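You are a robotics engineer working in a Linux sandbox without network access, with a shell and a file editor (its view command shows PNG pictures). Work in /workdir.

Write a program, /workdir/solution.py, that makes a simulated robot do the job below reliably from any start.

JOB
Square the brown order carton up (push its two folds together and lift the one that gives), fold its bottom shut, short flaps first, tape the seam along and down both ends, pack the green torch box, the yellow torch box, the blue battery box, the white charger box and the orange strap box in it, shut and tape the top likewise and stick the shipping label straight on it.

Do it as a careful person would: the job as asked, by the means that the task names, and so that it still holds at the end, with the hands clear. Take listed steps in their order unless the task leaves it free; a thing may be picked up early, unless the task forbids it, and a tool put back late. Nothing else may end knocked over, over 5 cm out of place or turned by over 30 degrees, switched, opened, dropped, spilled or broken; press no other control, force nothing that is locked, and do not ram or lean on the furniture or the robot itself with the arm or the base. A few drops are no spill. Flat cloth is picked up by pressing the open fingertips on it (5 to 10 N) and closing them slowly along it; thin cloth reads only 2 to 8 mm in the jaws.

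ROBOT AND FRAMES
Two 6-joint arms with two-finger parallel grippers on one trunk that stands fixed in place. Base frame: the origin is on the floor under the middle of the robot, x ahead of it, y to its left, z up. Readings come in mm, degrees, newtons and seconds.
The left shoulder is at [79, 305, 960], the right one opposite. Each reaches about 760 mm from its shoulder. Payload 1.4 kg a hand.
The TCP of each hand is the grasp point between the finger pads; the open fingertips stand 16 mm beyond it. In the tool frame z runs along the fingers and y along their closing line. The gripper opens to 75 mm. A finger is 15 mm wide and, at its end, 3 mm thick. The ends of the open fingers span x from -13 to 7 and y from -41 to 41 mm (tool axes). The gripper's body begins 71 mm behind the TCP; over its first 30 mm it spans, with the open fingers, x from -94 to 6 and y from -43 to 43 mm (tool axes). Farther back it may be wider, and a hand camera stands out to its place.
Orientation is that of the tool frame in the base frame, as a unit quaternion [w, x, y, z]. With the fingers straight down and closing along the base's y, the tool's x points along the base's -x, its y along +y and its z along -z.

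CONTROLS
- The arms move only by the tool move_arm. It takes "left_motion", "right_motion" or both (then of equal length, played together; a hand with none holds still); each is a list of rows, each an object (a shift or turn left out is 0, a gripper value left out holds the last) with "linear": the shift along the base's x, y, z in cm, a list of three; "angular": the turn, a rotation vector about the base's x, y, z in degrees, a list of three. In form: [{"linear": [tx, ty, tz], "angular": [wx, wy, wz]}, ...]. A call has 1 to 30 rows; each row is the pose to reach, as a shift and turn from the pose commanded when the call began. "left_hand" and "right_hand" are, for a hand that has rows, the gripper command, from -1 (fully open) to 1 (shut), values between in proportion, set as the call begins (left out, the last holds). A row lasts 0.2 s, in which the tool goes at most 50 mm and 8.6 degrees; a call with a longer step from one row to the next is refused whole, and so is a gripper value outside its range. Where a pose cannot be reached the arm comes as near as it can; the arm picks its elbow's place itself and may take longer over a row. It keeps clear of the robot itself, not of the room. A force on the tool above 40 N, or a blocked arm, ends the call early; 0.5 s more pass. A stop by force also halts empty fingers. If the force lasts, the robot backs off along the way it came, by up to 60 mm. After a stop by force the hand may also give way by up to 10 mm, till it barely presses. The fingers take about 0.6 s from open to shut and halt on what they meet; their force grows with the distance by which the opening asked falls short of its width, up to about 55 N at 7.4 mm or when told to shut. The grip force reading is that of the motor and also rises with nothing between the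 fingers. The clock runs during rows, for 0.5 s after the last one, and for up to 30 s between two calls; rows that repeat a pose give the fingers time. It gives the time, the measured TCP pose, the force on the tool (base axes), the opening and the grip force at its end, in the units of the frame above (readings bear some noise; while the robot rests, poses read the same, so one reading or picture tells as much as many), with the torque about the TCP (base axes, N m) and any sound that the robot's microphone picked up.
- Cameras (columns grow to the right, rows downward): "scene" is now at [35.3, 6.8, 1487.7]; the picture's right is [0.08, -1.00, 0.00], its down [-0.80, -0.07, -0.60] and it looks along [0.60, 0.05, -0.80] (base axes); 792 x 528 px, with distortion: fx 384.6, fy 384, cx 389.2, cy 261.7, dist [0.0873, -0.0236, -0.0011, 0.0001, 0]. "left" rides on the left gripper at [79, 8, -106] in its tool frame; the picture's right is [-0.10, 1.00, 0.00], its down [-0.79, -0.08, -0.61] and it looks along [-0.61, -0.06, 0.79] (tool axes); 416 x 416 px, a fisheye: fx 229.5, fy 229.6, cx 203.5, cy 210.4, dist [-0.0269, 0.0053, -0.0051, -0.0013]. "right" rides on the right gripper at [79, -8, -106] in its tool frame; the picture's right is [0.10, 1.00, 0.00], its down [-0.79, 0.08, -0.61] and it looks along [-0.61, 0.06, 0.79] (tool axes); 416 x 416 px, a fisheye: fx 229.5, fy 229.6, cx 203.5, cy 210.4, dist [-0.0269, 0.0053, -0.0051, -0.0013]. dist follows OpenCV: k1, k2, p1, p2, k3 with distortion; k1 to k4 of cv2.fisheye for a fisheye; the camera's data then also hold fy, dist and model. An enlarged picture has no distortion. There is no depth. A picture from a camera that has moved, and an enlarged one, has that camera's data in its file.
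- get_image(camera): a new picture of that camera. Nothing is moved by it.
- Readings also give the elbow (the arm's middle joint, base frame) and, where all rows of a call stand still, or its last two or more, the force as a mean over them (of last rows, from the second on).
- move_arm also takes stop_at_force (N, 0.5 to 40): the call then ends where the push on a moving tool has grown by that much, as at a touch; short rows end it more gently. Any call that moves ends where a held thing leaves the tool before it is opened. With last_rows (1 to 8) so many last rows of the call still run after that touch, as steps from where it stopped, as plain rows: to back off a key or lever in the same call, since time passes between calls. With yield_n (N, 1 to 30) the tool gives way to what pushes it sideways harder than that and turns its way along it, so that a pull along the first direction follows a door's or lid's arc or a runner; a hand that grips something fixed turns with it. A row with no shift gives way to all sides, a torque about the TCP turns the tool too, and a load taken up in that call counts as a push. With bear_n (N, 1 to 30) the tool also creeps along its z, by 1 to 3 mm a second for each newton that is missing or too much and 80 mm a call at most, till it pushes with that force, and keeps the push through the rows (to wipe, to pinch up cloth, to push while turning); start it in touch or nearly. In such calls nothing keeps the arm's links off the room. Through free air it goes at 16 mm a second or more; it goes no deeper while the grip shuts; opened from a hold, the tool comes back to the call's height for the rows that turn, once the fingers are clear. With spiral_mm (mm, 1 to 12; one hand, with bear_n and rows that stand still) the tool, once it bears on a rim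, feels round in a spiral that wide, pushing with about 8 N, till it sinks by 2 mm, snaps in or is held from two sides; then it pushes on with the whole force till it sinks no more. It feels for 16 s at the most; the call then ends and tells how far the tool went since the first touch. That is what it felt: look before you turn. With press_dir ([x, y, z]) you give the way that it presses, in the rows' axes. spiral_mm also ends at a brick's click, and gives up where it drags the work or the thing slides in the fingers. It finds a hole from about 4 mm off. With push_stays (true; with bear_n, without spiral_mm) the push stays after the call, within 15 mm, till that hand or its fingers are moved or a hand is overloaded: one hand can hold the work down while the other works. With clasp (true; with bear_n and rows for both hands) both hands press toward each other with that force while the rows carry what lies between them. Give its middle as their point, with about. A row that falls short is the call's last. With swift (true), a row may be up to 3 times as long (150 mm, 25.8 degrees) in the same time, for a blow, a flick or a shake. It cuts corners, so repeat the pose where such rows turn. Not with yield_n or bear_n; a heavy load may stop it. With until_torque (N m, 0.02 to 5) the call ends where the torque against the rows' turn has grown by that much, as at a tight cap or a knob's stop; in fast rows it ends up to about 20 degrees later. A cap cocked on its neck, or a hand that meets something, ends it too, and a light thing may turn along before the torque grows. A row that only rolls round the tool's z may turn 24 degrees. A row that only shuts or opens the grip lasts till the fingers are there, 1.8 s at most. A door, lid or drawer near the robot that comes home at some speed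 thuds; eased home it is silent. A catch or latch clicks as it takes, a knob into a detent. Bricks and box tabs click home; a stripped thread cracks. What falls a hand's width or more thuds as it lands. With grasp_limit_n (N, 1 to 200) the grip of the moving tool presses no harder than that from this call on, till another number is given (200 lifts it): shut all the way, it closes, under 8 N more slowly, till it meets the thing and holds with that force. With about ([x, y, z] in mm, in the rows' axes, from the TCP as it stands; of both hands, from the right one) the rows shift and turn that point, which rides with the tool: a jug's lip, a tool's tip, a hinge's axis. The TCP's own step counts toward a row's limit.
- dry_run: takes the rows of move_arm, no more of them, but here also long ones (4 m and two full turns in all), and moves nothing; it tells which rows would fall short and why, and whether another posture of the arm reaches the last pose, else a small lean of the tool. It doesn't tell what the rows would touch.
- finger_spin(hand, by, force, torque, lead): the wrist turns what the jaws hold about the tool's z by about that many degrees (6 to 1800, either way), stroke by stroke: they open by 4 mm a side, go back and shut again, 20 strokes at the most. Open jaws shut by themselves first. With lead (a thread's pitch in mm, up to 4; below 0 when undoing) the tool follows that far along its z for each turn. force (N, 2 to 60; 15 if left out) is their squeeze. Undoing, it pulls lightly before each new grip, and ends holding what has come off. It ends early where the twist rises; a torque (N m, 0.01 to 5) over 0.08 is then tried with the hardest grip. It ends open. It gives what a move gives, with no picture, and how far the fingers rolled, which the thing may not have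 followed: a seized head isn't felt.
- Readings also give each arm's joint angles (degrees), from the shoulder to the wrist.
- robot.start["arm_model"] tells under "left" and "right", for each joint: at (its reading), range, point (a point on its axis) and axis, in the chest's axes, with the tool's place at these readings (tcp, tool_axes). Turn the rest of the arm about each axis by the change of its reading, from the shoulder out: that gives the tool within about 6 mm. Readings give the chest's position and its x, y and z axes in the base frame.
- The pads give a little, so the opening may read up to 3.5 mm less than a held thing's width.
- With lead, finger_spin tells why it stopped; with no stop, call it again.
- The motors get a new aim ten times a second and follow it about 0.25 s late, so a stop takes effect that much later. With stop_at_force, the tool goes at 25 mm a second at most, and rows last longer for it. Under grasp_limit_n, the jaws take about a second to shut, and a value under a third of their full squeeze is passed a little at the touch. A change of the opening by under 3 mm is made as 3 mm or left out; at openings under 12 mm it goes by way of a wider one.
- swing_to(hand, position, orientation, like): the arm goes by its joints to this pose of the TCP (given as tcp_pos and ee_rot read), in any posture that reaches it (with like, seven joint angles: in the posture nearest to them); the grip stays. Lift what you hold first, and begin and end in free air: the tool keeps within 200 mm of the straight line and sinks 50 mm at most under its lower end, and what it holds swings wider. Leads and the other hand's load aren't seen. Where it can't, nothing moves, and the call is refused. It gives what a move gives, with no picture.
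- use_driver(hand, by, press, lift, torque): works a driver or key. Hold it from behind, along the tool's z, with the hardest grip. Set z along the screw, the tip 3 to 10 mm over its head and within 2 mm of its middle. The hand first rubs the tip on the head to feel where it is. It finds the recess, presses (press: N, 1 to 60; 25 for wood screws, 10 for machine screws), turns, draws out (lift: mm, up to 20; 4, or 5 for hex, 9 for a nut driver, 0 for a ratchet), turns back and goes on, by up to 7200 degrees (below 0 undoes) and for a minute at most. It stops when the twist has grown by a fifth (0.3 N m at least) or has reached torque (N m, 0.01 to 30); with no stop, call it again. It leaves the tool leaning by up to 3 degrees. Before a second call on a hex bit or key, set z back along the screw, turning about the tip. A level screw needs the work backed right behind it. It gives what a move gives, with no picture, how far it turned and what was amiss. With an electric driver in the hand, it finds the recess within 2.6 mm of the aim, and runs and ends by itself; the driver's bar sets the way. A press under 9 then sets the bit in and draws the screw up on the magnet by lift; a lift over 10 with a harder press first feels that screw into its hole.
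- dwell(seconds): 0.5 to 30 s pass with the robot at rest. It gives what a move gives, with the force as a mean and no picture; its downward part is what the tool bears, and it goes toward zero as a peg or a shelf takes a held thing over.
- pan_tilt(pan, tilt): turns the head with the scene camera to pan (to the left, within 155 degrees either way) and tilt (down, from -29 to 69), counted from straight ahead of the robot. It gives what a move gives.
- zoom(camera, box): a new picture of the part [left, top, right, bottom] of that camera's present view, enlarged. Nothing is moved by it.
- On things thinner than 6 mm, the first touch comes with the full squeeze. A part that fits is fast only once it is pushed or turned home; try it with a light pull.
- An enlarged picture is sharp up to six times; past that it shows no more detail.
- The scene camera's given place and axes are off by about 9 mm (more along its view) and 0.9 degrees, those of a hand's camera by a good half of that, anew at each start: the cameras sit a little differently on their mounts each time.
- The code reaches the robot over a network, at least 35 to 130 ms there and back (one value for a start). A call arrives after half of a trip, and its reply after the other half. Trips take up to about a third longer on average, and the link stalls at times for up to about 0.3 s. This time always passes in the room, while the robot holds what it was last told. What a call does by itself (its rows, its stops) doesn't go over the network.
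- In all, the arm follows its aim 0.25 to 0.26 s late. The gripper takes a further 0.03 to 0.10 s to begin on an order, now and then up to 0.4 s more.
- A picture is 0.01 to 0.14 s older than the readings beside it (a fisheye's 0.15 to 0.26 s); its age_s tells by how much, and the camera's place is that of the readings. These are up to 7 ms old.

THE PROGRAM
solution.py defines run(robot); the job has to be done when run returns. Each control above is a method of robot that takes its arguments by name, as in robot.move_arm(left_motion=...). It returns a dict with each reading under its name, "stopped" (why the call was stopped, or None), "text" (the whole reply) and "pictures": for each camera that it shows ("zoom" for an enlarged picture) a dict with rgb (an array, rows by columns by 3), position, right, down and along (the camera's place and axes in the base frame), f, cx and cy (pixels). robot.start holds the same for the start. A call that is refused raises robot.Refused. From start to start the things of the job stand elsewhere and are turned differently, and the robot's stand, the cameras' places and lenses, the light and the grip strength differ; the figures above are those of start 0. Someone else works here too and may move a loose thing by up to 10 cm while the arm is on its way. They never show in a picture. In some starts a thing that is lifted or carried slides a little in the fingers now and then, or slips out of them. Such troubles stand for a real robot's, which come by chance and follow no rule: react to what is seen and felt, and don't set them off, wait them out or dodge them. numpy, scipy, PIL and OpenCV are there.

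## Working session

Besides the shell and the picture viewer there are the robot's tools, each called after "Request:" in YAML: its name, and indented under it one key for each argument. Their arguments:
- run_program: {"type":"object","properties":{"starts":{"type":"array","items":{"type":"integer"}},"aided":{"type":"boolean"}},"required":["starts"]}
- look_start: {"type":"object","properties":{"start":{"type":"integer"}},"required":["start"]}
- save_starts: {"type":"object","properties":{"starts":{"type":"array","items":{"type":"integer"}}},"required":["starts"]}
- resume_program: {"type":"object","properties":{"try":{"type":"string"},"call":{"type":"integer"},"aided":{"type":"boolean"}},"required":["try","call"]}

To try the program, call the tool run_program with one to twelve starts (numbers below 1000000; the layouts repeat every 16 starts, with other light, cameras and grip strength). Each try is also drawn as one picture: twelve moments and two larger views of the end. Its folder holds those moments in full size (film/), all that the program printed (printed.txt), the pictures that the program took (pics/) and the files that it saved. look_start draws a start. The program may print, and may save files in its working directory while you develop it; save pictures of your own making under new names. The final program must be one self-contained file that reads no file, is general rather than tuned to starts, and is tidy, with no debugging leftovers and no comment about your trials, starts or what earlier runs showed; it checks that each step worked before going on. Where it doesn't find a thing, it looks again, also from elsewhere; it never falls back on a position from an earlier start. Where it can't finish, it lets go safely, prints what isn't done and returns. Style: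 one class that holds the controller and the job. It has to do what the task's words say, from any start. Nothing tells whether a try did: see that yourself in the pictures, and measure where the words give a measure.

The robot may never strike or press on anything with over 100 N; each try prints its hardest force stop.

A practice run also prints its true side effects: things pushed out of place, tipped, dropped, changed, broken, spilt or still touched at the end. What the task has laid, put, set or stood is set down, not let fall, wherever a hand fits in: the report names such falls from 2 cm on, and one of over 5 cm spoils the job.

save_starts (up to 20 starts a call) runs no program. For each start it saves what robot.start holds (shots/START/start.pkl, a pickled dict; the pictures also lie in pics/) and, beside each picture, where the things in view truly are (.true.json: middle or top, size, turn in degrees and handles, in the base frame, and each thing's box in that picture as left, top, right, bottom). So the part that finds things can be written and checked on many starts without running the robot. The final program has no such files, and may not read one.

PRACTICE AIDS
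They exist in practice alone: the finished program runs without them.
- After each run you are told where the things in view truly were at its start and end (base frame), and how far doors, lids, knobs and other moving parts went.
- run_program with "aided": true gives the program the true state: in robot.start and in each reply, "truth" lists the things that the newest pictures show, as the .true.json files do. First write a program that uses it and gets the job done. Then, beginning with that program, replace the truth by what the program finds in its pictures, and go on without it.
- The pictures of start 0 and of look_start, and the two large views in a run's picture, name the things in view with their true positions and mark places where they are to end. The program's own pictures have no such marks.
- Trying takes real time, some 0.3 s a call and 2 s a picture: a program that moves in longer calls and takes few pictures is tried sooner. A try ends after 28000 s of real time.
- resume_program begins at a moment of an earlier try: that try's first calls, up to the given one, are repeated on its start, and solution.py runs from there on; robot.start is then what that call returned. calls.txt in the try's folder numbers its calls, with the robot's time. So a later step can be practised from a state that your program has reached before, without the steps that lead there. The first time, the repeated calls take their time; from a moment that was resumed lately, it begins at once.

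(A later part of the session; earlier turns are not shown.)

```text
#396 Trouble ('the yellow box cannot be found or taken up again') fish_out:2020<pack_box:2105
Trouble in trying to pack the yellow box: the yellow box cannot be found or taken up again
#480 Trouble ('the yellow box cannot be found or taken up again') fish_out:2020<pack_box:2105
Trouble in trying to pack the yellow box: the yellow box cannot be found or taken up again
#480 GAVE UP pack the yellow box
#496 DROP blue [520.7 227.6 992.4]
#497 Trouble ('test drop') _enter:2431<set_in:2064<pack_box:2117
Trouble in trying to pack the blue box: test drop
#505 see_box blue [545.4 219.3 751. ] err [-4.6  3.3  0. ] 0.1
#527 Trouble ('something is in the way in the carton') set_in:2073<pack_box:2117
Trouble in trying to pack the blue box: something is in the way in the carton
#537 see_box blue [541.4 220.6 751. ] err [-5.6  3.6  0. ] 1.0
#559 Trouble ('something is in the way in the carton') set_in:2073<pack_box:2117
Trouble in trying to pack the blue box: something is in the way in the carton
#559 GAVE UP pack the blue box
#591 DROP white [490.4 356.8 918.5]
#592 Trouble ('test drop') _enter:2431<set_in:2064<pack_box:2117
Trouble in trying to pack the white box: test drop
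#622 Trouble ('something is in the way in the carton') set_in:2073<pack_box:2117
Trouble in trying to pack the white box: something is in the way in the carton
#654 Trouble ('something is in the way in the carton') set_in:2073<pack_box:2117
Trouble in trying to pack the white box: something is in the way in the carton
#654 GAVE UP pack the white box
#674 DROP orange [452.5 390.2 928.9]
#675 Trouble ('test drop') _enter:2431<set_in:2064<pack_box:2117
Trouble in trying to pack the orange box: test drop
#728 Trouble ('something is in the way in the carton') set_in:2073<pack_box:2117
Trouble in trying to pack the orange box: something is in the way in the carton
#765 Trouble ('something is in the way in the carton') set_in:2073<pack_box:2117
Trouble in trying to pack the orange box: something is in the way in the carton
#765 GAVE UP pack the orange box
#773 END step 11 t=1510 cpu=80

start 1018: the program ran to its end; ended at 999 s after 535 calls; force stops 0; side effects: none; picture: runs/166_start1018/film.png
truly, at the start (base frame, mm): green torch box middle [430.0, 571.0, 776.0], turned 71.0 degrees; brown order carton inside top [461.0, 220.0, 833.0], turned -78.0 degrees; yellow torch box middle [515.0, 542.0, 776.0], turned 71.0 degrees; blue battery box middle [574.0, 467.0, 759.0], turned 71.0 degrees; white charger box middle [608.0, 565.0, 765.0], turned 71.0 degrees; orange strap box middle [657.0, 493.0, 760.0], turned 71.0 degrees; shipping label middle [631.0, -324.0, 823.0], turned -91.0 degrees; brown order carton back bottom flap middle [448.0, 33.0, 752.0], turned to 0.0 degrees (shut 90.0, open 0.0); brown order carton front bottom flap middle [411.0, 209.0, 742.0], turned to 0.0 degrees (shut 90.0, open 0.0); brown order carton left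 bottom flap middle [407.0, 245.0, 749.0], turned to 0.0 degrees (shut 90.0, open 0.0); brown order carton back wall middle [540.0, 53.0, 752.0], turned to 178.0 degrees (shut 90.0, open 0.0); brown order carton left wall middle [495.0, 263.0, 749.0], turned to 2.0 degrees (shut 90.0, open 0.0); brown order carton back top flap middle [632.0, 73.0, 752.0], turned to 0.0 degrees (shut 90.0, open 0.0); red tape gun middle [568.0, -167.0, 777.0], turned -1.0 degrees; brown order carton front top flap middle [594.0, 249.0, 742.0], turned to 0.0 degrees (shut 90.0, open 0.0); order board middle [543.0, 532.0, 744.0], turned 71.0 degrees
truly, at the end (base frame, mm): brown order carton middle [478.0, 133.0, 790.0], turned -90.0 degrees; green torch box middle [448.0, 126.0, 775.0], turned -90.0 degrees; brown order carton inside top [386.0, 133.0, 748.0], turned -90.0 degrees; yellow torch box middle [324.0, 126.0, 775.0], turned -90.0 degrees; blue battery box middle [385.0, 86.0, 758.0], turned -88.0 degrees; white charger box middle [386.0, 176.0, 764.0], turned -90.0 degrees; orange strap box middle [385.0, 85.0, 781.0], turned -88.0 degrees; shipping label middle [631.0, -324.0, 823.0], turned -91.0 degrees; brown order carton left top flap middle [385.0, 258.0, 880.0], turned to 0.7 degrees (shut 90.0, open 0.0)
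truly, parts that move: brown order carton back bottom flap turns from 90 (shut) to 0 (open) degrees: 0 at the start, -15 to 90.3 on the way, 90 at the end; brown order carton front bottom flap turns from 90 (shut) to 0 (open) degrees: 0 at the start, -13.3 to 90.3 on the way, 90 at the end; brown order carton left bottom flap turns from 90 (shut) to 0 (open) degrees: 0 at the start, 0 to 105.1 on the way, 89.7 at the end; brown order carton back wall turns from 90 (shut) to 0 (open) degrees: 178 at the start, 45 to 178 on the way, 90.5 at the end; brown order carton left wall turns from 90 (shut) to 0 (open) degrees: 2 at the start, 2 to 135 on the way, 89.5 at the end; brown order carton back top flap turns from 90 (shut) to 0 (open) degrees: 0 at the start, 0 to 16.3 on the way, 2.4 at the end; brown order carton front top flap turns from 90 (shut) to 0 (open) degrees: 0 at the start, -1.6 to 5.6 on the way, -0.3 at the end; brown order carton left top flap turns from 90 (shut) to 0 (open) degrees: 0 at the start, 0 to 0.9 on the way, 0.7 at the end
#259 DROP green [392.8 121.7 997.6]
#260 Trouble ('test drop') _enter:2431<set_in:2064<pack_box:2108
Trouble in trying to pack the green box: test drop
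#286 ! grip:747<set_in:2069 ['the left forearm leant on something, up to 7 N']
#287 ! push_to_wall:2082<pack_box:2110 ['the left forearm leant on something, up to 4 N']
#313 DROP yellow [374.7 117.3 996.3]
#314 Trouble ('test drop') _enter:2431<set_in:2064<pack_box:2108
Trouble in trying to pack the yellow box: test drop
#390 DROP blue [552.2 320.3 950.2]
#391 Trouble ('test drop') _enter:2431<set_in:2064<pack_box:2117
Trouble in trying to pack the blue box: test drop
#443 DROP white [512.1 435.5 942.4]
#444 Trouble ('test drop') _enter:2431<set_in:2064<pack_box:2117
Trouble in trying to pack the white box: test drop
#452 see_box white [511.1 430.1 761.1] err [ 4.1  3.1 -2.9] -1.0
#454 moved? white True
#501 DROP orange [562.  405.1 893.2]
#502 Trouble ('test drop') _enter:2431<set_in:2064<pack_box:2117
Trouble in trying to pack the orange box: test drop
#510 moved? orange True
#533 END step 12 t=995 cpu=66

start 1019: the program ran to its end; ended at 1069 s after 574 calls; force stops 1, the hardest at 40 N; side effects: none; picture: runs/166_start1019/film.png
truly, at the start (base frame, mm): green torch box middle [569.0, 613.0, 776.0], turned 5.0 degrees; brown order carton inside top [474.0, 174.0, 833.0], turned -91.0 degrees; yellow torch box middle [576.0, 523.0, 776.0], turned 5.0 degrees; blue battery box middle [531.0, 439.0, 759.0], turned 5.0 degrees; white charger box middle [635.0, 448.0, 765.0], turned 5.0 degrees; orange strap box middle [589.0, 373.0, 760.0], turned 5.0 degrees; shipping label middle [563.0, -381.0, 823.0], turned -96.0 degrees; brown order carton back bottom flap middle [419.0, -5.0, 752.0], turned to 0.0 degrees (shut 90.0, open 0.0); brown order carton right bottom flap middle [423.0, -40.0, 745.0], turned to -0.0 degrees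 (shut 90.0, open 0.0); brown order carton front bottom flap middle [423.0, 175.0, 742.0], turned to 0.0 degrees (shut 90.0, open 0.0); brown order carton back wall middle [513.0, -6.0, 752.0], turned to 178.0 degrees (shut 90.0, open 0.0); brown order carton left bottom flap middle [427.0, 210.0, 749.0], turned to 0.0 degrees (shut 90.0, open 0.0); brown order carton left wall middle [517.0, 209.0, 749.0], turned to 2.0 degrees (shut 90.0, open 0.0); red tape gun middle [512.0, -220.0, 777.0], turned -6.0 degrees; brown order carton back top flap middle [607.0, -8.0, 752.0], turned to 0.0 degrees (shut 90.0, open 0.0); brown order carton front top flap middle [610.0, 172.0, 742.0], turned to 0.0 degrees (shut 90.0, open 0.0)
truly, at the end (base frame, mm): brown order carton middle [479.0, 86.0, 790.0], turned -92.0 degrees; green torch box middle [449.0, 87.0, 775.0], turned 88.0 degrees; brown order carton inside top [387.0, 88.0, 748.0], turned -92.0 degrees; yellow torch box middle [325.0, 84.0, 775.0], turned -92.0 degrees; blue battery box middle [385.0, 45.0, 758.0], turned -92.0 degrees; white charger box middle [388.0, 131.0, 764.0], turned -93.0 degrees; orange strap box middle [385.0, 41.0, 781.0], turned -92.0 degrees; shipping label middle [563.0, -381.0, 823.0], turned -96.0 degrees; red tape gun middle [409.0, -357.0, 777.0], turned -99.0 degrees
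truly, parts that move: brown order carton back bottom flap turns from 90 (shut) to 0 (open) degrees: 0 at the start, -15.6 to 90.3 on the way, 90 at the end; brown order carton right bottom flap turns from 90 (shut) to 0 (open) degrees: -0 at the start, -0 to 104.4 on the way, 89.7 at the end; brown order carton front bottom flap turns from 90 (shut) to 0 (open) degrees: 0 at the start, -14.2 to 90.3 on the way, 90 at the end; brown order carton back wall turns from 90 (shut) to 0 (open) degrees: 178 at the start, 45 to 178 on the way, 90.2 at the end; brown order carton left bottom flap turns from 90 (shut) to 0 (open) degrees: 0 at the start, 0 to 104.6 on the way, 89.7 at the end; brown order carton left wall turns from 90 (shut) to 0 (open) degrees: 2 at the start, 2 to 135 on the way, 89.8 at the end; brown order carton back top flap turns from 90 (shut) to 0 (open) degrees: 0 at the start, 0 to 16.9 on the way, 3.7 at the end; brown order carton front top flap turns from 90 (shut) to 0 (open) degrees: 0 at the start, -1.7 to 2 on the way, -1.1 at the end
#270 DROP green [384.4  76.8 994. ]
#271 Trouble ('test drop') _enter:2431<set_in:2064<pack_box:2108
Trouble in trying to pack the green box: test drop
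#325 DROP yellow [380.5  63.9 994.7]
#326 Trouble ('test drop') _enter:2431<set_in:2064<pack_box:2108
Trouble in trying to pack the yellow box: test drop
#413 DROP blue [542.7 320.4 946.6]
#414 Trouble ('test drop') _enter:2431<set_in:2064<pack_box:2117
Trouble in trying to pack the blue box: test drop
#422 see_box blue [568.3 314.7 751.6] err [ 3.3  0.7 -4.4] -1.8
#423 see_box blue [568.3 314.7 751.6] err [ 3.3  0.7 -4.4] -1.8
#429 see_box blue [545.9 317.2 752.8] err [ 2.9  0.2 -4.2] -2.3
#432 see_box blue [546.1 317.1 752.7] err [ 3.1  0.1 -4.3] -2.5
#437 ! descend:754<close_on:1948 ['stopped in row 4 (left hand): the force on the tool passed its limit at 40 N (the readings are from after the stop); the commanded pose is now the measured one']
#439 Trouble ('stopped in row 4 (left hand): the force on the tool passed its limit at 40 N (the readings are from after the stop); the commanded pose is now the measured one') descend:754<close_on:1948<lift_box:1956<take_box:1985<pack_box:2112
Trouble in trying to pack the blue box: stopped in row 4 (left hand): the force on the tool passed its limit at 40 N (the readings are from after the stop); the commanded pose is now the measured one
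#445 see_box blue [546.1 317.1 752.7] err [ 3.1  0.1 -4.3] -2.5
#500 DROP white [543.1 304.  972.2]
#501 Trouble ('test drop') _enter:2431<set_in:2064<pack_box:2117
Trouble in trying to pack the white box: test drop
#509 see_box white [544.  312.4 757.5] err [ 4.   0.4 -4.5] -4.0
#543 DROP orange [573.8 340.9 880.6]
#544 Trouble ('test drop') _enter:2431<set_in:2064<pack_box:2117
Trouble in trying to pack the orange box: test drop
#572 END step 12 t=1066 cpu=68

start 1024: the program ran to its end; ended at 1140 s after 597 calls; force stops 1, the hardest at 40 N; side effects: none; picture: runs/166_start1024/film.png
truly, at the start (base frame, mm): green torch box middle [663.0, 458.0, 776.0], turned -79.0 degrees; brown order carton inside top [474.0, 135.0, 833.0], turned -100.0 degrees; yellow torch box middle [575.0, 441.0, 776.0], turned -79.0 degrees; blue battery box middle [486.0, 476.0, 759.0], turned -79.0 degrees; white charger box middle [506.0, 374.0, 765.0], turned -79.0 degrees; orange strap box middle [427.0, 412.0, 760.0], turned -79.0 degrees; shipping label middle [631.0, -421.0, 823.0], turned -92.0 degrees; brown order carton back bottom flap middle [393.0, -33.0, 752.0], turned to 0.0 degrees (shut 90.0, open 0.0); brown order carton right bottom flap middle [391.0, -68.0, 745.0], turned to -0.0 degrees (shut 90.0, open 0.0); brown order carton front bottom flap middle [423.0, 144.0, 742.0], turned to 0.0 degrees (shut 90.0, open 0.0); brown order carton back wall middle [485.0, -49.0, 752.0], turned to 178.0 degrees (shut 90.0, open 0.0); brown order carton left bottom flap middle [433.0, 178.0, 749.0], turned to 0.0 degrees (shut 90.0, open 0.0); brown order carton left wall middle [522.0, 163.0, 749.0], turned to 2.0 degrees (shut 90.0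, open 0.0); brown order carton back top flap middle [578.0, -65.0, 752.0], turned to 0.0 degrees (shut 90.0, open 0.0); brown order carton left top flap middle [610.0, 148.0, 749.0], turned to 0.0 degrees (shut 90.0, open 0.0); order board middle [545.0, 435.0, 744.0], turned -79.0 degrees
truly, at the end (base frame, mm): brown order carton middle [476.0, 68.0, 790.0], turned -90.0 degrees; green torch box middle [447.0, 61.0, 775.0], turned 90.0 degrees; brown order carton inside top [385.0, 68.0, 748.0], turned -90.0 degrees; yellow torch box middle [323.0, 62.0, 775.0], turned 90.0 degrees; blue battery box middle [387.0, 8.0, 767.0], turned -88.0 degrees; white charger box middle [386.0, 106.0, 764.0], turned 85.0 degrees; orange strap box middle [524.0, 343.0, 766.0], turned -68.0 degrees; shipping label middle [631.0, -421.0, 823.0], turned -92.0 degrees
truly, parts that move: brown order carton back bottom flap turns from 90 (shut) to 0 (open) degrees: 0 at the start, -14.8 to 90.3 on the way, 90 at the end; brown order carton right bottom flap turns from 90 (shut) to 0 (open) degrees: -0 at the start, -0 to 106.7 on the way, 89.7 at the end; brown order carton front bottom flap turns from 90 (shut) to 0 (open) degrees: 0 at the start, -12.3 to 90.3 on the way, 90 at the end; brown order carton back wall turns from 90 (shut) to 0 (open) degrees: 178 at the start, 45 to 178 on the way, 89.8 at the end; brown order carton left bottom flap turns from 90 (shut) to 0 (open) degrees: 0 at the start, 0 to 103.9 on the way, 89.7 at the end; brown order carton left wall turns from 90 (shut) to 0 (open) degrees: 2 at the start, 2 to 135 on the way, 90.2 at the end; brown order carton back top flap turns from 90 (shut) to 0 (open) degrees: 0 at the start, -1 to 13.6 on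 the way, -1 at the end; brown order carton left top flap turns from 90 (shut) to 0 (open) degrees: 0 at the start, 0 to 1.2 on the way, 0.9 at the end
#246 see_box orange [387.  400.6 756.6] err [ 5.   0.6 -1.4] 0.5
#296 DROP green [401.1  73.9 997.8]
#297 Trouble ('test drop') _enter:2431<set_in:2064<pack_box:2108
Trouble in trying to pack the green box: test drop
#373 DROP yellow [357.7  68.3 999. ]
#374 Trouble ('test drop') _enter:2431<set_in:2064<pack_box:2108
Trouble in trying to pack the yellow box: test drop
#450 DROP blue [462.8 378.4 899.8]
#451 Trouble ('test drop') _enter:2431<set_in:2064<pack_box:2117
Trouble in trying to pack the blue box: test drop
#457 see_box blue [522.  412.6 759. ] err [12.   8.6 -9. ] -0.8
#491 DROP white [419.3 277.6 925.3]
#492 Trouble ('test drop') _enter:2431<set_in:2064<pack_box:2117
Trouble in trying to pack the white box: test drop
#502 moved? white True
#504 see_box orange [385.6 400.1 756.2] err [ 5.6  1.1 -1.8] 0.2
#527 see_box orange [385.5 400.1 756.2] err [ 5.5  1.1 -1.8] -0.1
#532 ! descend:754<close_on:1948 ['stopped in row 4 (left hand): the force on the tool passed its limit at 40 N (the readings are from after the stop); the commanded pose is now the measured one']
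#534 Trouble ('stopped in row 4 (left hand): the force on the tool passed its limit at 40 N (the readings are from after the stop); the commanded pose is now the measured one') descend:754<close_on:1948<lift_box:1956<take_box:1985<pack_box:2112
Trouble in trying to pack the orange box: stopped in row 4 (left hand): the force on the tool passed its limit at 40 N (the readings are from after the stop); the commanded pose is now the measured one
#540 see_box orange [385.5 400.1 756.1] err [ 5.5  1.1 -1.9] -0.1
#551 DROP orange [457.8 357.4 935. ]
#552 Trouble ('test drop') _enter:2431<set_in:2064<pack_box:2117
Trouble in trying to pack the orange box: test drop
#560 see_box orange [524.1 345.2 760. ] err [ 9.1  5.2 -6. ] -0.4
#587 Trouble ('something is in the way in the carton') set_in:2073<pack_box:2117
Trouble in trying to pack the orange box: something is in the way in the carton
#587 GAVE UP pack the orange box
#595 END step 11 t=1137 cpu=69

start 1026: the program ran to its end; ended at 1609 s after 819 calls; force stops 0; side effects: od yellow was dropped, not set down; picture: runs/166_start1026/film.png
truly, at the start (base frame, mm): green torch box middle [382.0, 493.0, 776.0], turned 100.0 degrees; brown order carton inside top [408.0, 226.0, 833.0], turned -80.0 degrees; yellow torch box middle [471.0, 509.0, 776.0], turned 100.0 degrees; blue battery box middle [559.0, 472.0, 759.0], turned 100.0 degrees; white charger box middle [540.0, 575.0, 765.0], turned 100.0 degrees; orange strap box middle [618.0, 536.0, 760.0], turned 100.0 degrees; shipping label middle [568.0, -322.0, 823.0], turned -95.0 degrees; brown order carton back bottom flap middle [388.0, 40.0, 752.0], turned to 0.0 degrees (shut 90.0, open 0.0); brown order carton back wall middle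 [480.0, 56.0, 752.0], turned to 178.0 degrees (shut 90.0, open 0.0); brown order carton front bottom flap middle [357.0, 217.0, 742.0], turned to 0.0 degrees (shut 90.0, open 0.0); brown order carton left bottom flap middle [355.0, 252.0, 749.0], turned to 0.0 degrees (shut 90.0, open 0.0); brown order carton left wall middle [443.0, 268.0, 749.0], turned to 2.0 degrees (shut 90.0, open 0.0); brown order carton back top flap middle [573.0, 72.0, 752.0], turned to 0.0 degrees (shut 90.0, open 0.0); red tape gun middle [515.0, -161.0, 777.0], turned -5.0 degrees; brown order carton front top flap middle [542.0, 249.0, 742.0], turned to 0.0 degrees (shut 90.0, open 0.0); brown order carton left top flap middle [532.0, 283.0, 749.0], turned to 0.0 degrees (shut 90.0, open 0.0)
truly, at the end (base frame, mm): brown order carton middle [496.0, 138.0, 790.0], turned -89.0 degrees; green torch box middle [463.0, 133.0, 775.0], turned 91.0 degrees; brown order carton inside top [404.0, 136.0, 748.0], turned -89.0 degrees; yellow torch box middle [397.0, 140.0, 775.0], turned 89.0 degrees; blue battery box middle [568.0, 331.0, 751.0], turned 102.0 degrees; white charger box middle [514.0, 440.0, 765.0], turned 130.0 degrees; orange strap box middle [616.0, 424.0, 765.0], turned 69.0 degrees; shipping label middle [568.0, -322.0, 823.0], turned -95.0 degrees; brown order carton left top flap middle [401.0, 265.0, 880.0], turned to 0.0 degrees (shut 90.0, open 0.0)
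truly, parts that move: brown order carton back bottom flap turns from 90 (shut) to 0 (open) degrees: 0 at the start, -14 to 90.3 on the way, 90 at the end; brown order carton back wall turns from 90 (shut) to 0 (open) degrees: 178 at the start, 45 to 178 on the way, 88.5 at the end; brown order carton front bottom flap turns from 90 (shut) to 0 (open) degrees: 0 at the start, -11.9 to 90.3 on the way, 90 at the end; brown order carton left bottom flap turns from 90 (shut) to 0 (open) degrees: 0 at the start, 0 to 104.8 on the way, 89.7 at the end; brown order carton left wall turns from 90 (shut) to 0 (open) degrees: 2 at the start, 2 to 135 on the way, 91.5 at the end; brown order carton back top flap turns from 90 (shut) to 0 (open) degrees: 0 at the start, 0 to 15.8 on the way, 4.3 at the end; brown order carton front top flap turns from 90 (shut) to 0 (open) degrees: 0 at the start, -0.3 to 2.9 on the way, 0.2 at the end; brown order carton left top flap turns from 90 (shut) to 0 (open) degrees: 0 at the start, 0 to 0 on the way, 0 at the end
#253 DROP green [412.  134.3 997.7]
#254 Trouble ('test drop') _enter:2431<set_in:2064<pack_box:2108
Trouble in trying to pack the green box: test drop
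#299 moved? yellow True
#311 DROP yellow [405.3 138.3 999. ]
#312 Trouble ('test drop') _enter:2431<set_in:2064<pack_box:2108
Trouble in trying to pack the yellow box: test drop
#420 Trouble ('the yellow box cannot be found or taken up again') fish_out:2020<pack_box:2105
Trouble in trying to pack the yellow box: the yellow box cannot be found or taken up again
#504 Trouble ('the yellow box cannot be found or taken up again') fish_out:2020<pack_box:2105
Trouble in trying to pack the yellow box: the yellow box cannot be found or taken up again
#504 GAVE UP pack the yellow box
#520 DROP blue [566.  341.1 949.2]
#521 Trouble ('test drop') _enter:2431<set_in:2064<pack_box:2117
Trouble in trying to pack the blue box: test drop
#551 Trouble ('something is in the way in the carton') set_in:2073<pack_box:2117
Trouble in trying to pack the blue box: something is in the way in the carton
#583 Trouble ('something is in the way in the carton') set_in:2073<pack_box:2117
Trouble in trying to pack the blue box: something is in the way in the carton
#583 GAVE UP pack the blue box
#603 DROP white [563.2 470.7 919.7]
#604 Trouble ('test drop') _enter:2431<set_in:2064<pack_box:2117
Trouble in trying to pack the white box: test drop
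#634 Trouble ('something is in the way in the carton') set_in:2073<pack_box:2117
Trouble in trying to pack the white box: something is in the way in the carton
#666 Trouble ('something is in the way in the carton') set_in:2073<pack_box:2117
Trouble in trying to pack the white box: something is in the way in the carton
#666 GAVE UP pack the white box
#736 DROP orange [567.  430.9 901.2]
#737 Trouble ('test drop') _enter:2431<set_in:2064<pack_box:2117
Trouble in trying to pack the orange box: test drop
#743 see_box orange [609.  439.  759.9] err [12.   4.  -6.1] -0.6
#770 Trouble ('something is in the way in the carton') set_in:2073<pack_box:2117
Trouble in trying to pack the orange box: something is in the way in the carton
#780 see_box orange [616.4 438.2 759.3] err [ 8.4  4.2 -6.7] -11.8
#808 Trouble ('something is in the way in the carton') set_in:2073<pack_box:2117
Trouble in trying to pack the orange box: something is in the way in the carton
#808 GAVE UP pack the orange box
#817 END step 11 t=1606 cpu=85

start 1028: the program ran to its end; ended at 1078 s after 576 calls; force stops 1, the hardest at 40 N; side effects: none; picture: runs/166_start1028/film.png
truly, at the start (base frame, mm): green torch box middle [758.0, 443.0, 776.0], turned -66.0 degrees; brown order carton inside top [467.0, 76.0, 833.0], turned -86.0 degrees; yellow torch box middle [676.0, 406.0, 776.0], turned -66.0 degrees; blue battery box middle [582.0, 420.0, 759.0], turned -66.0 degrees; white charger box middle [625.0, 325.0, 765.0], turned -66.0 degrees; orange strap box middle [539.0, 344.0, 760.0], turned -66.0 degrees; shipping label middle [552.0, -481.0, 823.0], turned -97.0 degrees; brown order carton back bottom flap middle [430.0, -108.0, 752.0], turned to 0.0 degrees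 (shut 90.0, open 0.0); brown order carton front bottom flap middle [416.0, 71.0, 742.0], turned to 0.0 degrees (shut 90.0, open 0.0); brown order carton left bottom flap middle [417.0, 107.0, 749.0], turned to 0.0 degrees (shut 90.0, open 0.0); brown order carton back wall middle [523.0, -101.0, 752.0], turned to 178.0 degrees (shut 90.0, open 0.0); brown order carton left wall middle [507.0, 114.0, 749.0], turned to 2.0 degrees (shut 90.0, open 0.0); brown order carton back top flap middle [617.0, -93.0, 752.0], turned to 0.0 degrees (shut 90.0, open 0.0); brown order carton front top flap middle [603.0, 86.0, 742.0], turned to 0.0 degrees (shut 90.0, open 0.0); brown order carton left top flap middle [596.0, 121.0, 749.0], turned to 0.0 degrees (shut 90.0, open 0.0); red tape gun middle [504.0, -318.0, 777.0], turned -7.0 degrees
truly, at the end (base frame, mm): brown order carton middle [484.0, 71.0, 790.0], turned -91.0 degrees; green torch box middle [454.0, 75.0, 775.0], turned 89.0 degrees; brown order carton inside top [392.0, 73.0, 748.0], turned -91.0 degrees; yellow torch box middle [330.0, 79.0, 775.0], turned 89.0 degrees; blue battery box middle [394.0, 38.0, 758.0], turned -89.0 degrees; white charger box middle [395.0, 121.0, 764.0], turned 90.0 degrees; orange strap box middle [388.0, 19.0, 787.0], turned -100.0 degrees; shipping label middle [552.0, -481.0, 823.0], turned -97.0 degrees; red tape gun middle [399.0, -449.0, 777.0], turned -113.0 degrees
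truly, parts that move: brown order carton back bottom flap turns from 90 (shut) to 0 (open) degrees: 0 at the start, -16 to 90.3 on the way, 90 at the end; brown order carton front bottom flap turns from 90 (shut) to 0 (open) degrees: 0 at the start, -13.8 to 90.3 on the way, 89.9 at the end; brown order carton left bottom flap turns from 90 (shut) to 0 (open) degrees: 0 at the start, 0 to 107.7 on the way, 89.7 at the end; brown order carton back wall turns from 90 (shut) to 0 (open) degrees: 178 at the start, 45 to 178 on the way, 89.6 at the end; brown order carton left wall turns from 90 (shut) to 0 (open) degrees: 2 at the start, 2 to 135 on the way, 90.4 at the end; brown order carton back top flap turns from 90 (shut) to 0 (open) degrees: 0 at the start, 0 to 16.6 on the way, 2.9 at the end; brown order carton front top flap turns from 90 (shut) to 0 (open) degrees: 0 at the start, -3.2 to 4.4 on the way, 0.3 at the end; brown order carton left top flap turns from 90 (shut) to 0 (open) degrees: 0 at the start, 0 to 0 on the way, 0 at the end
#261 see_box white [509.8 306.5 761.3] err [ 3.8  2.5 -2.7] -3.1
#288 DROP green [416.9  92.7 998.2]
#289 Trouble ('test drop') _enter:2431<set_in:2064<pack_box:2108
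Trouble in trying to pack the green box: test drop
#313 ! descend:754<set_in:2066 ['the left forearm leant on something, up to 5 N']
#314 ! set_in:2067<pack_box:2108 ['the left forearm leant on something, up to 5 N']
#315 ! grip:747<set_in:2069 ['the left forearm leant on something, up to 7 N']
#316 ! push_to_wall:2082<pack_box:2110 ['the left forearm leant on something, up to 5 N']
#343 DROP yellow [395.6  93.5 995.6]
#344 Trouble ('test drop') _enter:2431<set_in:2064<pack_box:2108
Trouble in trying to pack the yellow box: test drop
#427 ! descend:754<close_on:1948 ['stopped in row 5 (left hand): the force on the tool passed its limit at 40 N (the readings are from after the stop); the commanded pose is now the measured one']
#429 Trouble ('stopped in row 5 (left hand): the force on the tool passed its limit at 40 N (the readings are from after the stop); the commanded pose is now the measured one') descend:754<close_on:1948<lift_box:1956<take_box:1985<pack_box:2112
Trouble in trying to pack the blue box: stopped in row 5 (left hand): the force on the tool passed its limit at 40 N (the readings are from after the stop); the commanded pose is now the measured one
#446 see_box white [510.9 306.7 761.6] err [ 4.9  2.7 -2.4] -2.1
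#447 see_box orange [460.9 341.1 752. ] err [ 8.9  6.1 -6. ] -0.9
#458 DROP blue [516.2 357.2 916.6]
#459 Trouble ('test drop') _enter:2431<set_in:2064<pack_box:2117
Trouble in trying to pack the blue box: test drop
#490 see_box white [504.6 302.6 759.7] err [ 6.6  3.6 -2.3] -2.5
#501 DROP white [536.  270.5 938.6]
#502 Trouble ('test drop') _enter:2431<set_in:2064<pack_box:2117
Trouble in trying to pack the white box: test drop
#532 see_box orange [459.2 339.8 752. ] err [ 8.2  4.8 -6. ] -0.2
#543 DROP orange [474.8 286.6 979.3]
#544 Trouble ('test drop') _enter:2431<set_in:2064<pack_box:2117
Trouble in trying to pack the orange box: test drop
#552 see_box orange [532.3 263.8 757.1] err [ 6.3 -1.2 -1.9] -6.6
#574 END step 12 t=1075 cpu=73

start 1029: the program ran to its end; ended at 1142 s after 597 calls; force stops 0; side effects: od charger was dropped, not set down; picture: runs/166_start1029/film.png
truly, at the start (base frame, mm): brown order carton middle [440.0, 131.0, 742.0], turned -71.0 degrees; green torch box middle [596.0, 436.0, 776.0], turned -94.0 degrees; brown order carton inside top [400.0, 117.0, 833.0], turned -71.0 degrees; yellow torch box middle [507.0, 442.0, 776.0], turned -94.0 degrees; blue battery box middle [430.0, 500.0, 759.0], turned -94.0 degrees; white charger box middle [423.0, 396.0, 765.0], turned -94.0 degrees; orange strap box middle [357.0, 453.0, 760.0], turned -94.0 degrees; shipping label middle [575.0, -410.0, 823.0], turned -90.0 degrees; brown order carton front bottom flap middle [351.0, 101.0, 742.0], turned to 0.0 degrees (shut 90.0, open 0.0); brown order carton back bottom flap middle [408.0, -70.0, 752.0], turned to 0.0 degrees (shut 90.0, open 0.0); brown order carton left bottom flap middle [344.0, 135.0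, 749.0], turned to 0.0 degrees (shut 90.0, open 0.0); brown order carton back wall middle [497.0, -40.0, 752.0], turned to 178.0 degrees (shut 90.0, open 0.0); brown order carton left wall middle [429.0, 164.0, 749.0], turned to 2.0 degrees (shut 90.0, open 0.0); order board middle [477.0, 444.0, 744.0], turned -94.0 degrees; brown order carton front top flap middle [529.0, 161.0, 742.0], turned to 0.0 degrees (shut 90.0, open 0.0); brown order carton left top flap middle [514.0, 193.0, 749.0], turned to 0.0 degrees (shut 90.0, open 0.0)
truly, at the end (base frame, mm): brown order carton middle [470.0, 62.0, 790.0], turned -89.0 degrees; green torch box middle [441.0, 59.0, 775.0], turned -89.0 degrees; brown order carton inside top [379.0, 60.0, 748.0], turned -89.0 degrees; yellow torch box middle [317.0, 49.0, 775.0], turned 91.0 degrees; blue battery box middle [380.0, 8.0, 758.0], turned 90.0 degrees; white charger box middle [429.0, 293.0, 757.0], turned -150.0 degrees; orange strap box middle [381.0, 3.0, 781.0], turned 92.0 degrees; shipping label middle [575.0, -410.0, 823.0], turned -90.0 degrees; red tape gun middle [422.0, -395.0, 777.0], turned -99.0 degrees
truly, parts that move: brown order carton front bottom flap turns from 90 (shut) to 0 (open) degrees: 0 at the start, -12.5 to 90.3 on the way, 90 at the end; brown order carton back bottom flap turns from 90 (shut) to 0 (open) degrees: 0 at the start, -15.8 to 90.3 on the way, 90 at the end; brown order carton left bottom flap turns from 90 (shut) to 0 (open) degrees: 0 at the start, 0 to 103.3 on the way, 89.7 at the end; brown order carton back wall turns from 90 (shut) to 0 (open) degrees: 178 at the start, 45 to 178 on the way, 89.5 at the end; brown order carton left wall turns from 90 (shut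) to 0 (open) degrees: 2 at the start, 2 to 135 on the way, 90.5 at the end; brown order carton front top flap turns from 90 (shut) to 0 (open) degrees: 0 at the start, -1.3 to 4.8 on the way, -0.1 at the end; brown order carton left top flap turns from 90 (shut) to 0 (open) degrees: 0 at the start, 0 to 0 on the way, 0 at the end; brown order carton back top flap turns from 90 (shut) to 0 (open) degrees: 0 at the start, -1.3 to 12.5 on the way, -1.3 at the end
#259 DROP green [394.6  77.3 997.2]
#260 Trouble ('test drop') _enter:2431<set_in:2064<pack_box:2108
Trouble in trying to pack the green box: test drop
#314 DROP yellow [379.5  55.2 999.1]
#315 Trouble ('test drop') _enter:2431<set_in:2064<pack_box:2108
Trouble in trying to pack the yellow box: test drop
#399 Trouble ('the yellow box cannot be found or taken up again') fish_out:2020<pack_box:2105
Trouble in trying to pack the yellow box: the yellow box cannot be found or taken up again
#475 DROP blue [480.2 339.3 944.4]
#476 Trouble ('test drop') _enter:2431<set_in:2064<pack_box:2117
Trouble in trying to pack the blue box: test drop
#515 DROP white [436.  295.4 929.9]
#516 Trouble ('test drop') _enter:2431<set_in:2064<pack_box:2117
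Trouble in trying to pack the white box: test drop
#523 see_box white [199.1  44.2 757. ] err [-229.9 -249.8    0. ] -29.6
#524 see_box white [199.   49.6 757. ] err [-230.  -244.4    0. ] -29.5
#524 Trouble ('the white box is out of reach') slide_box:1925<take_box:1978<pack_box:2112
Trouble in trying to pack the white box: the white box is out of reach
#529 see_box white [199.3  44.2 757. ] err [-229.7 -249.8    0. ] -29.2
#530 see_box white [199.3  44.1 757. ] err [-229.7 -249.9    0. ] -29.4
#530 Trouble ('the white box is out of reach') slide_box:1925<take_box:1978<pack_box:2112
Trouble in trying to pack the white box: the white box is out of reach
#530 GAVE UP pack the white box
#546 DROP orange [425.3 345.5 929.1]
#547 Trouble ('test drop') _enter:2431<set_in:2064<pack_box:2117
Trouble in trying to pack the orange box: test drop
#595 END step 12 t=1138 cpu=68

start 1037: the program ran to its end; ended at 1018 s after 557 calls; force stops 0; side effects: none; picture: runs/166_start1037/film.png
truly, at the start (base frame, mm): green torch box middle [682.0, 429.0, 776.0], turned -109.0 degrees; brown order carton inside top [452.0, 130.0, 833.0], turned -95.0 degrees; yellow torch box middle [597.0, 459.0, 776.0], turned -109.0 degrees; blue battery box middle [539.0, 534.0, 759.0], turned -109.0 degrees; white charger box middle [504.0, 436.0, 765.0], turned -109.0 degrees; orange strap box middle [455.0, 508.0, 760.0], turned -109.0 degrees; shipping label middle [628.0, -420.0, 823.0], turned -91.0 degrees; brown order carton back bottom flap middle [386.0, -45.0, 752.0], turned to 0.0 degrees (shut 90.0, open 0.0); brown order carton back wall middle [480.0, -52.0, 752.0], turned to 178.0 degrees (shut 90.0, open 0.0); brown order carton front bottom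 flap middle [401.0, 135.0, 742.0], turned to 0.0 degrees (shut 90.0, open 0.0); brown order carton left bottom flap middle [407.0, 169.0, 749.0], turned to 0.0 degrees (shut 90.0, open 0.0); brown order carton left wall middle [497.0, 162.0, 749.0], turned to 2.0 degrees (shut 90.0, open 0.0); brown order carton back top flap middle [573.0, -60.0, 752.0], turned to 0.0 degrees (shut 90.0, open 0.0); order board middle [569.0, 469.0, 744.0], turned -109.0 degrees; brown order carton front top flap middle [588.0, 120.0, 742.0], turned to 0.0 degrees (shut 90.0, open 0.0); brown order carton left top flap middle [587.0, 155.0, 749.0], turned to 0.0 degrees (shut 90.0, open 0.0)
truly, at the end (base frame, mm): brown order carton middle [486.0, 39.0, 790.0], turned -93.0 degrees; green torch box middle [455.0, 43.0, 775.0], turned -94.0 degrees; brown order carton inside top [394.0, 44.0, 748.0], turned -93.0 degrees; yellow torch box middle [331.0, 26.0, 775.0], turned -93.0 degrees; blue battery box middle [392.0, -4.0, 758.0], turned 88.0 degrees; white charger box middle [396.0, 87.0, 764.0], turned 87.0 degrees; orange strap box middle [394.0, -6.0, 781.0], turned 88.0 degrees; shipping label middle [628.0, -420.0, 823.0], turned -91.0 degrees
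truly, parts that move: brown order carton back bottom flap turns from 90 (shut) to 0 (open) degrees: 0 at the start, -15.2 to 90.3 on the way, 89.9 at the end; brown order carton back wall turns from 90 (shut) to 0 (open) degrees: 178 at the start, 47 to 178 on the way, 88.1 at the end; brown order carton front bottom flap turns from 90 (shut) to 0 (open) degrees: 0 at the start, -10.4 to 90.3 on the way, 89.9 at the end; brown order carton left bottom flap turns from 90 (shut) to 0 (open) degrees: 0 at the start, 0 to 100.2 on the way, 89.7 at the end; brown order carton left wall turns from 90 (shut) to 0 (open) degrees: 2 at the start, 2 to 133 on the way, 91.9 at the end; brown order carton back top flap turns from 90 (shut) to 0 (open) degrees: 0 at the start, -1.5 to 2.3 on the way, -1.4 at the end; brown order carton front top flap turns from 90 (shut) to 0 (open) degrees: 0 at the start, -0.3 to 1.8 on the way, 0.1 at the end; brown order carton left top flap turns from 90 (shut) to 0 (open) degrees: 0 at the start, 0 to 1.6 on the way, 0.9 at the end
#198 ! roll:1664<_roll:2399 ['stopped in row 10 (right hand): the arm was blocked; the commanded pose is now the measured one']
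#201 ! roll:1664<_roll:2399 ['stopped in row 6 (right hand): the arm was blocked; the commanded pose is now the measured one']
#294 DROP green [414.1  64.9 996.4]
#295 Trouble ('test drop') _enter:2431<set_in:2064<pack_box:2108
Trouble in trying to pack the green box: test drop
#349 DROP yellow [404.4  48.8 995.4]
#350 Trouble ('test drop') _enter:2431<set_in:2064<pack_box:2108
Trouble in trying to pack the yellow box: test drop
#440 DROP blue [529.  233.8 989.4]
#441 Trouble ('test drop') _enter:2431<set_in:2064<pack_box:2117
Trouble in trying to pack the blue box: test drop
#483 DROP white [496.9 278.3 972.5]
#484 Trouble ('test drop') _enter:2431<set_in:2064<pack_box:2117
Trouble in trying to pack the white box: test drop
#526 DROP orange [489.9 394.4 914.1]
#527 Trouble ('test drop') _enter:2431<set_in:2064<pack_box:2117
Trouble in trying to pack the orange box: test drop
#555 END step 12 t=1015 cpu=69
```

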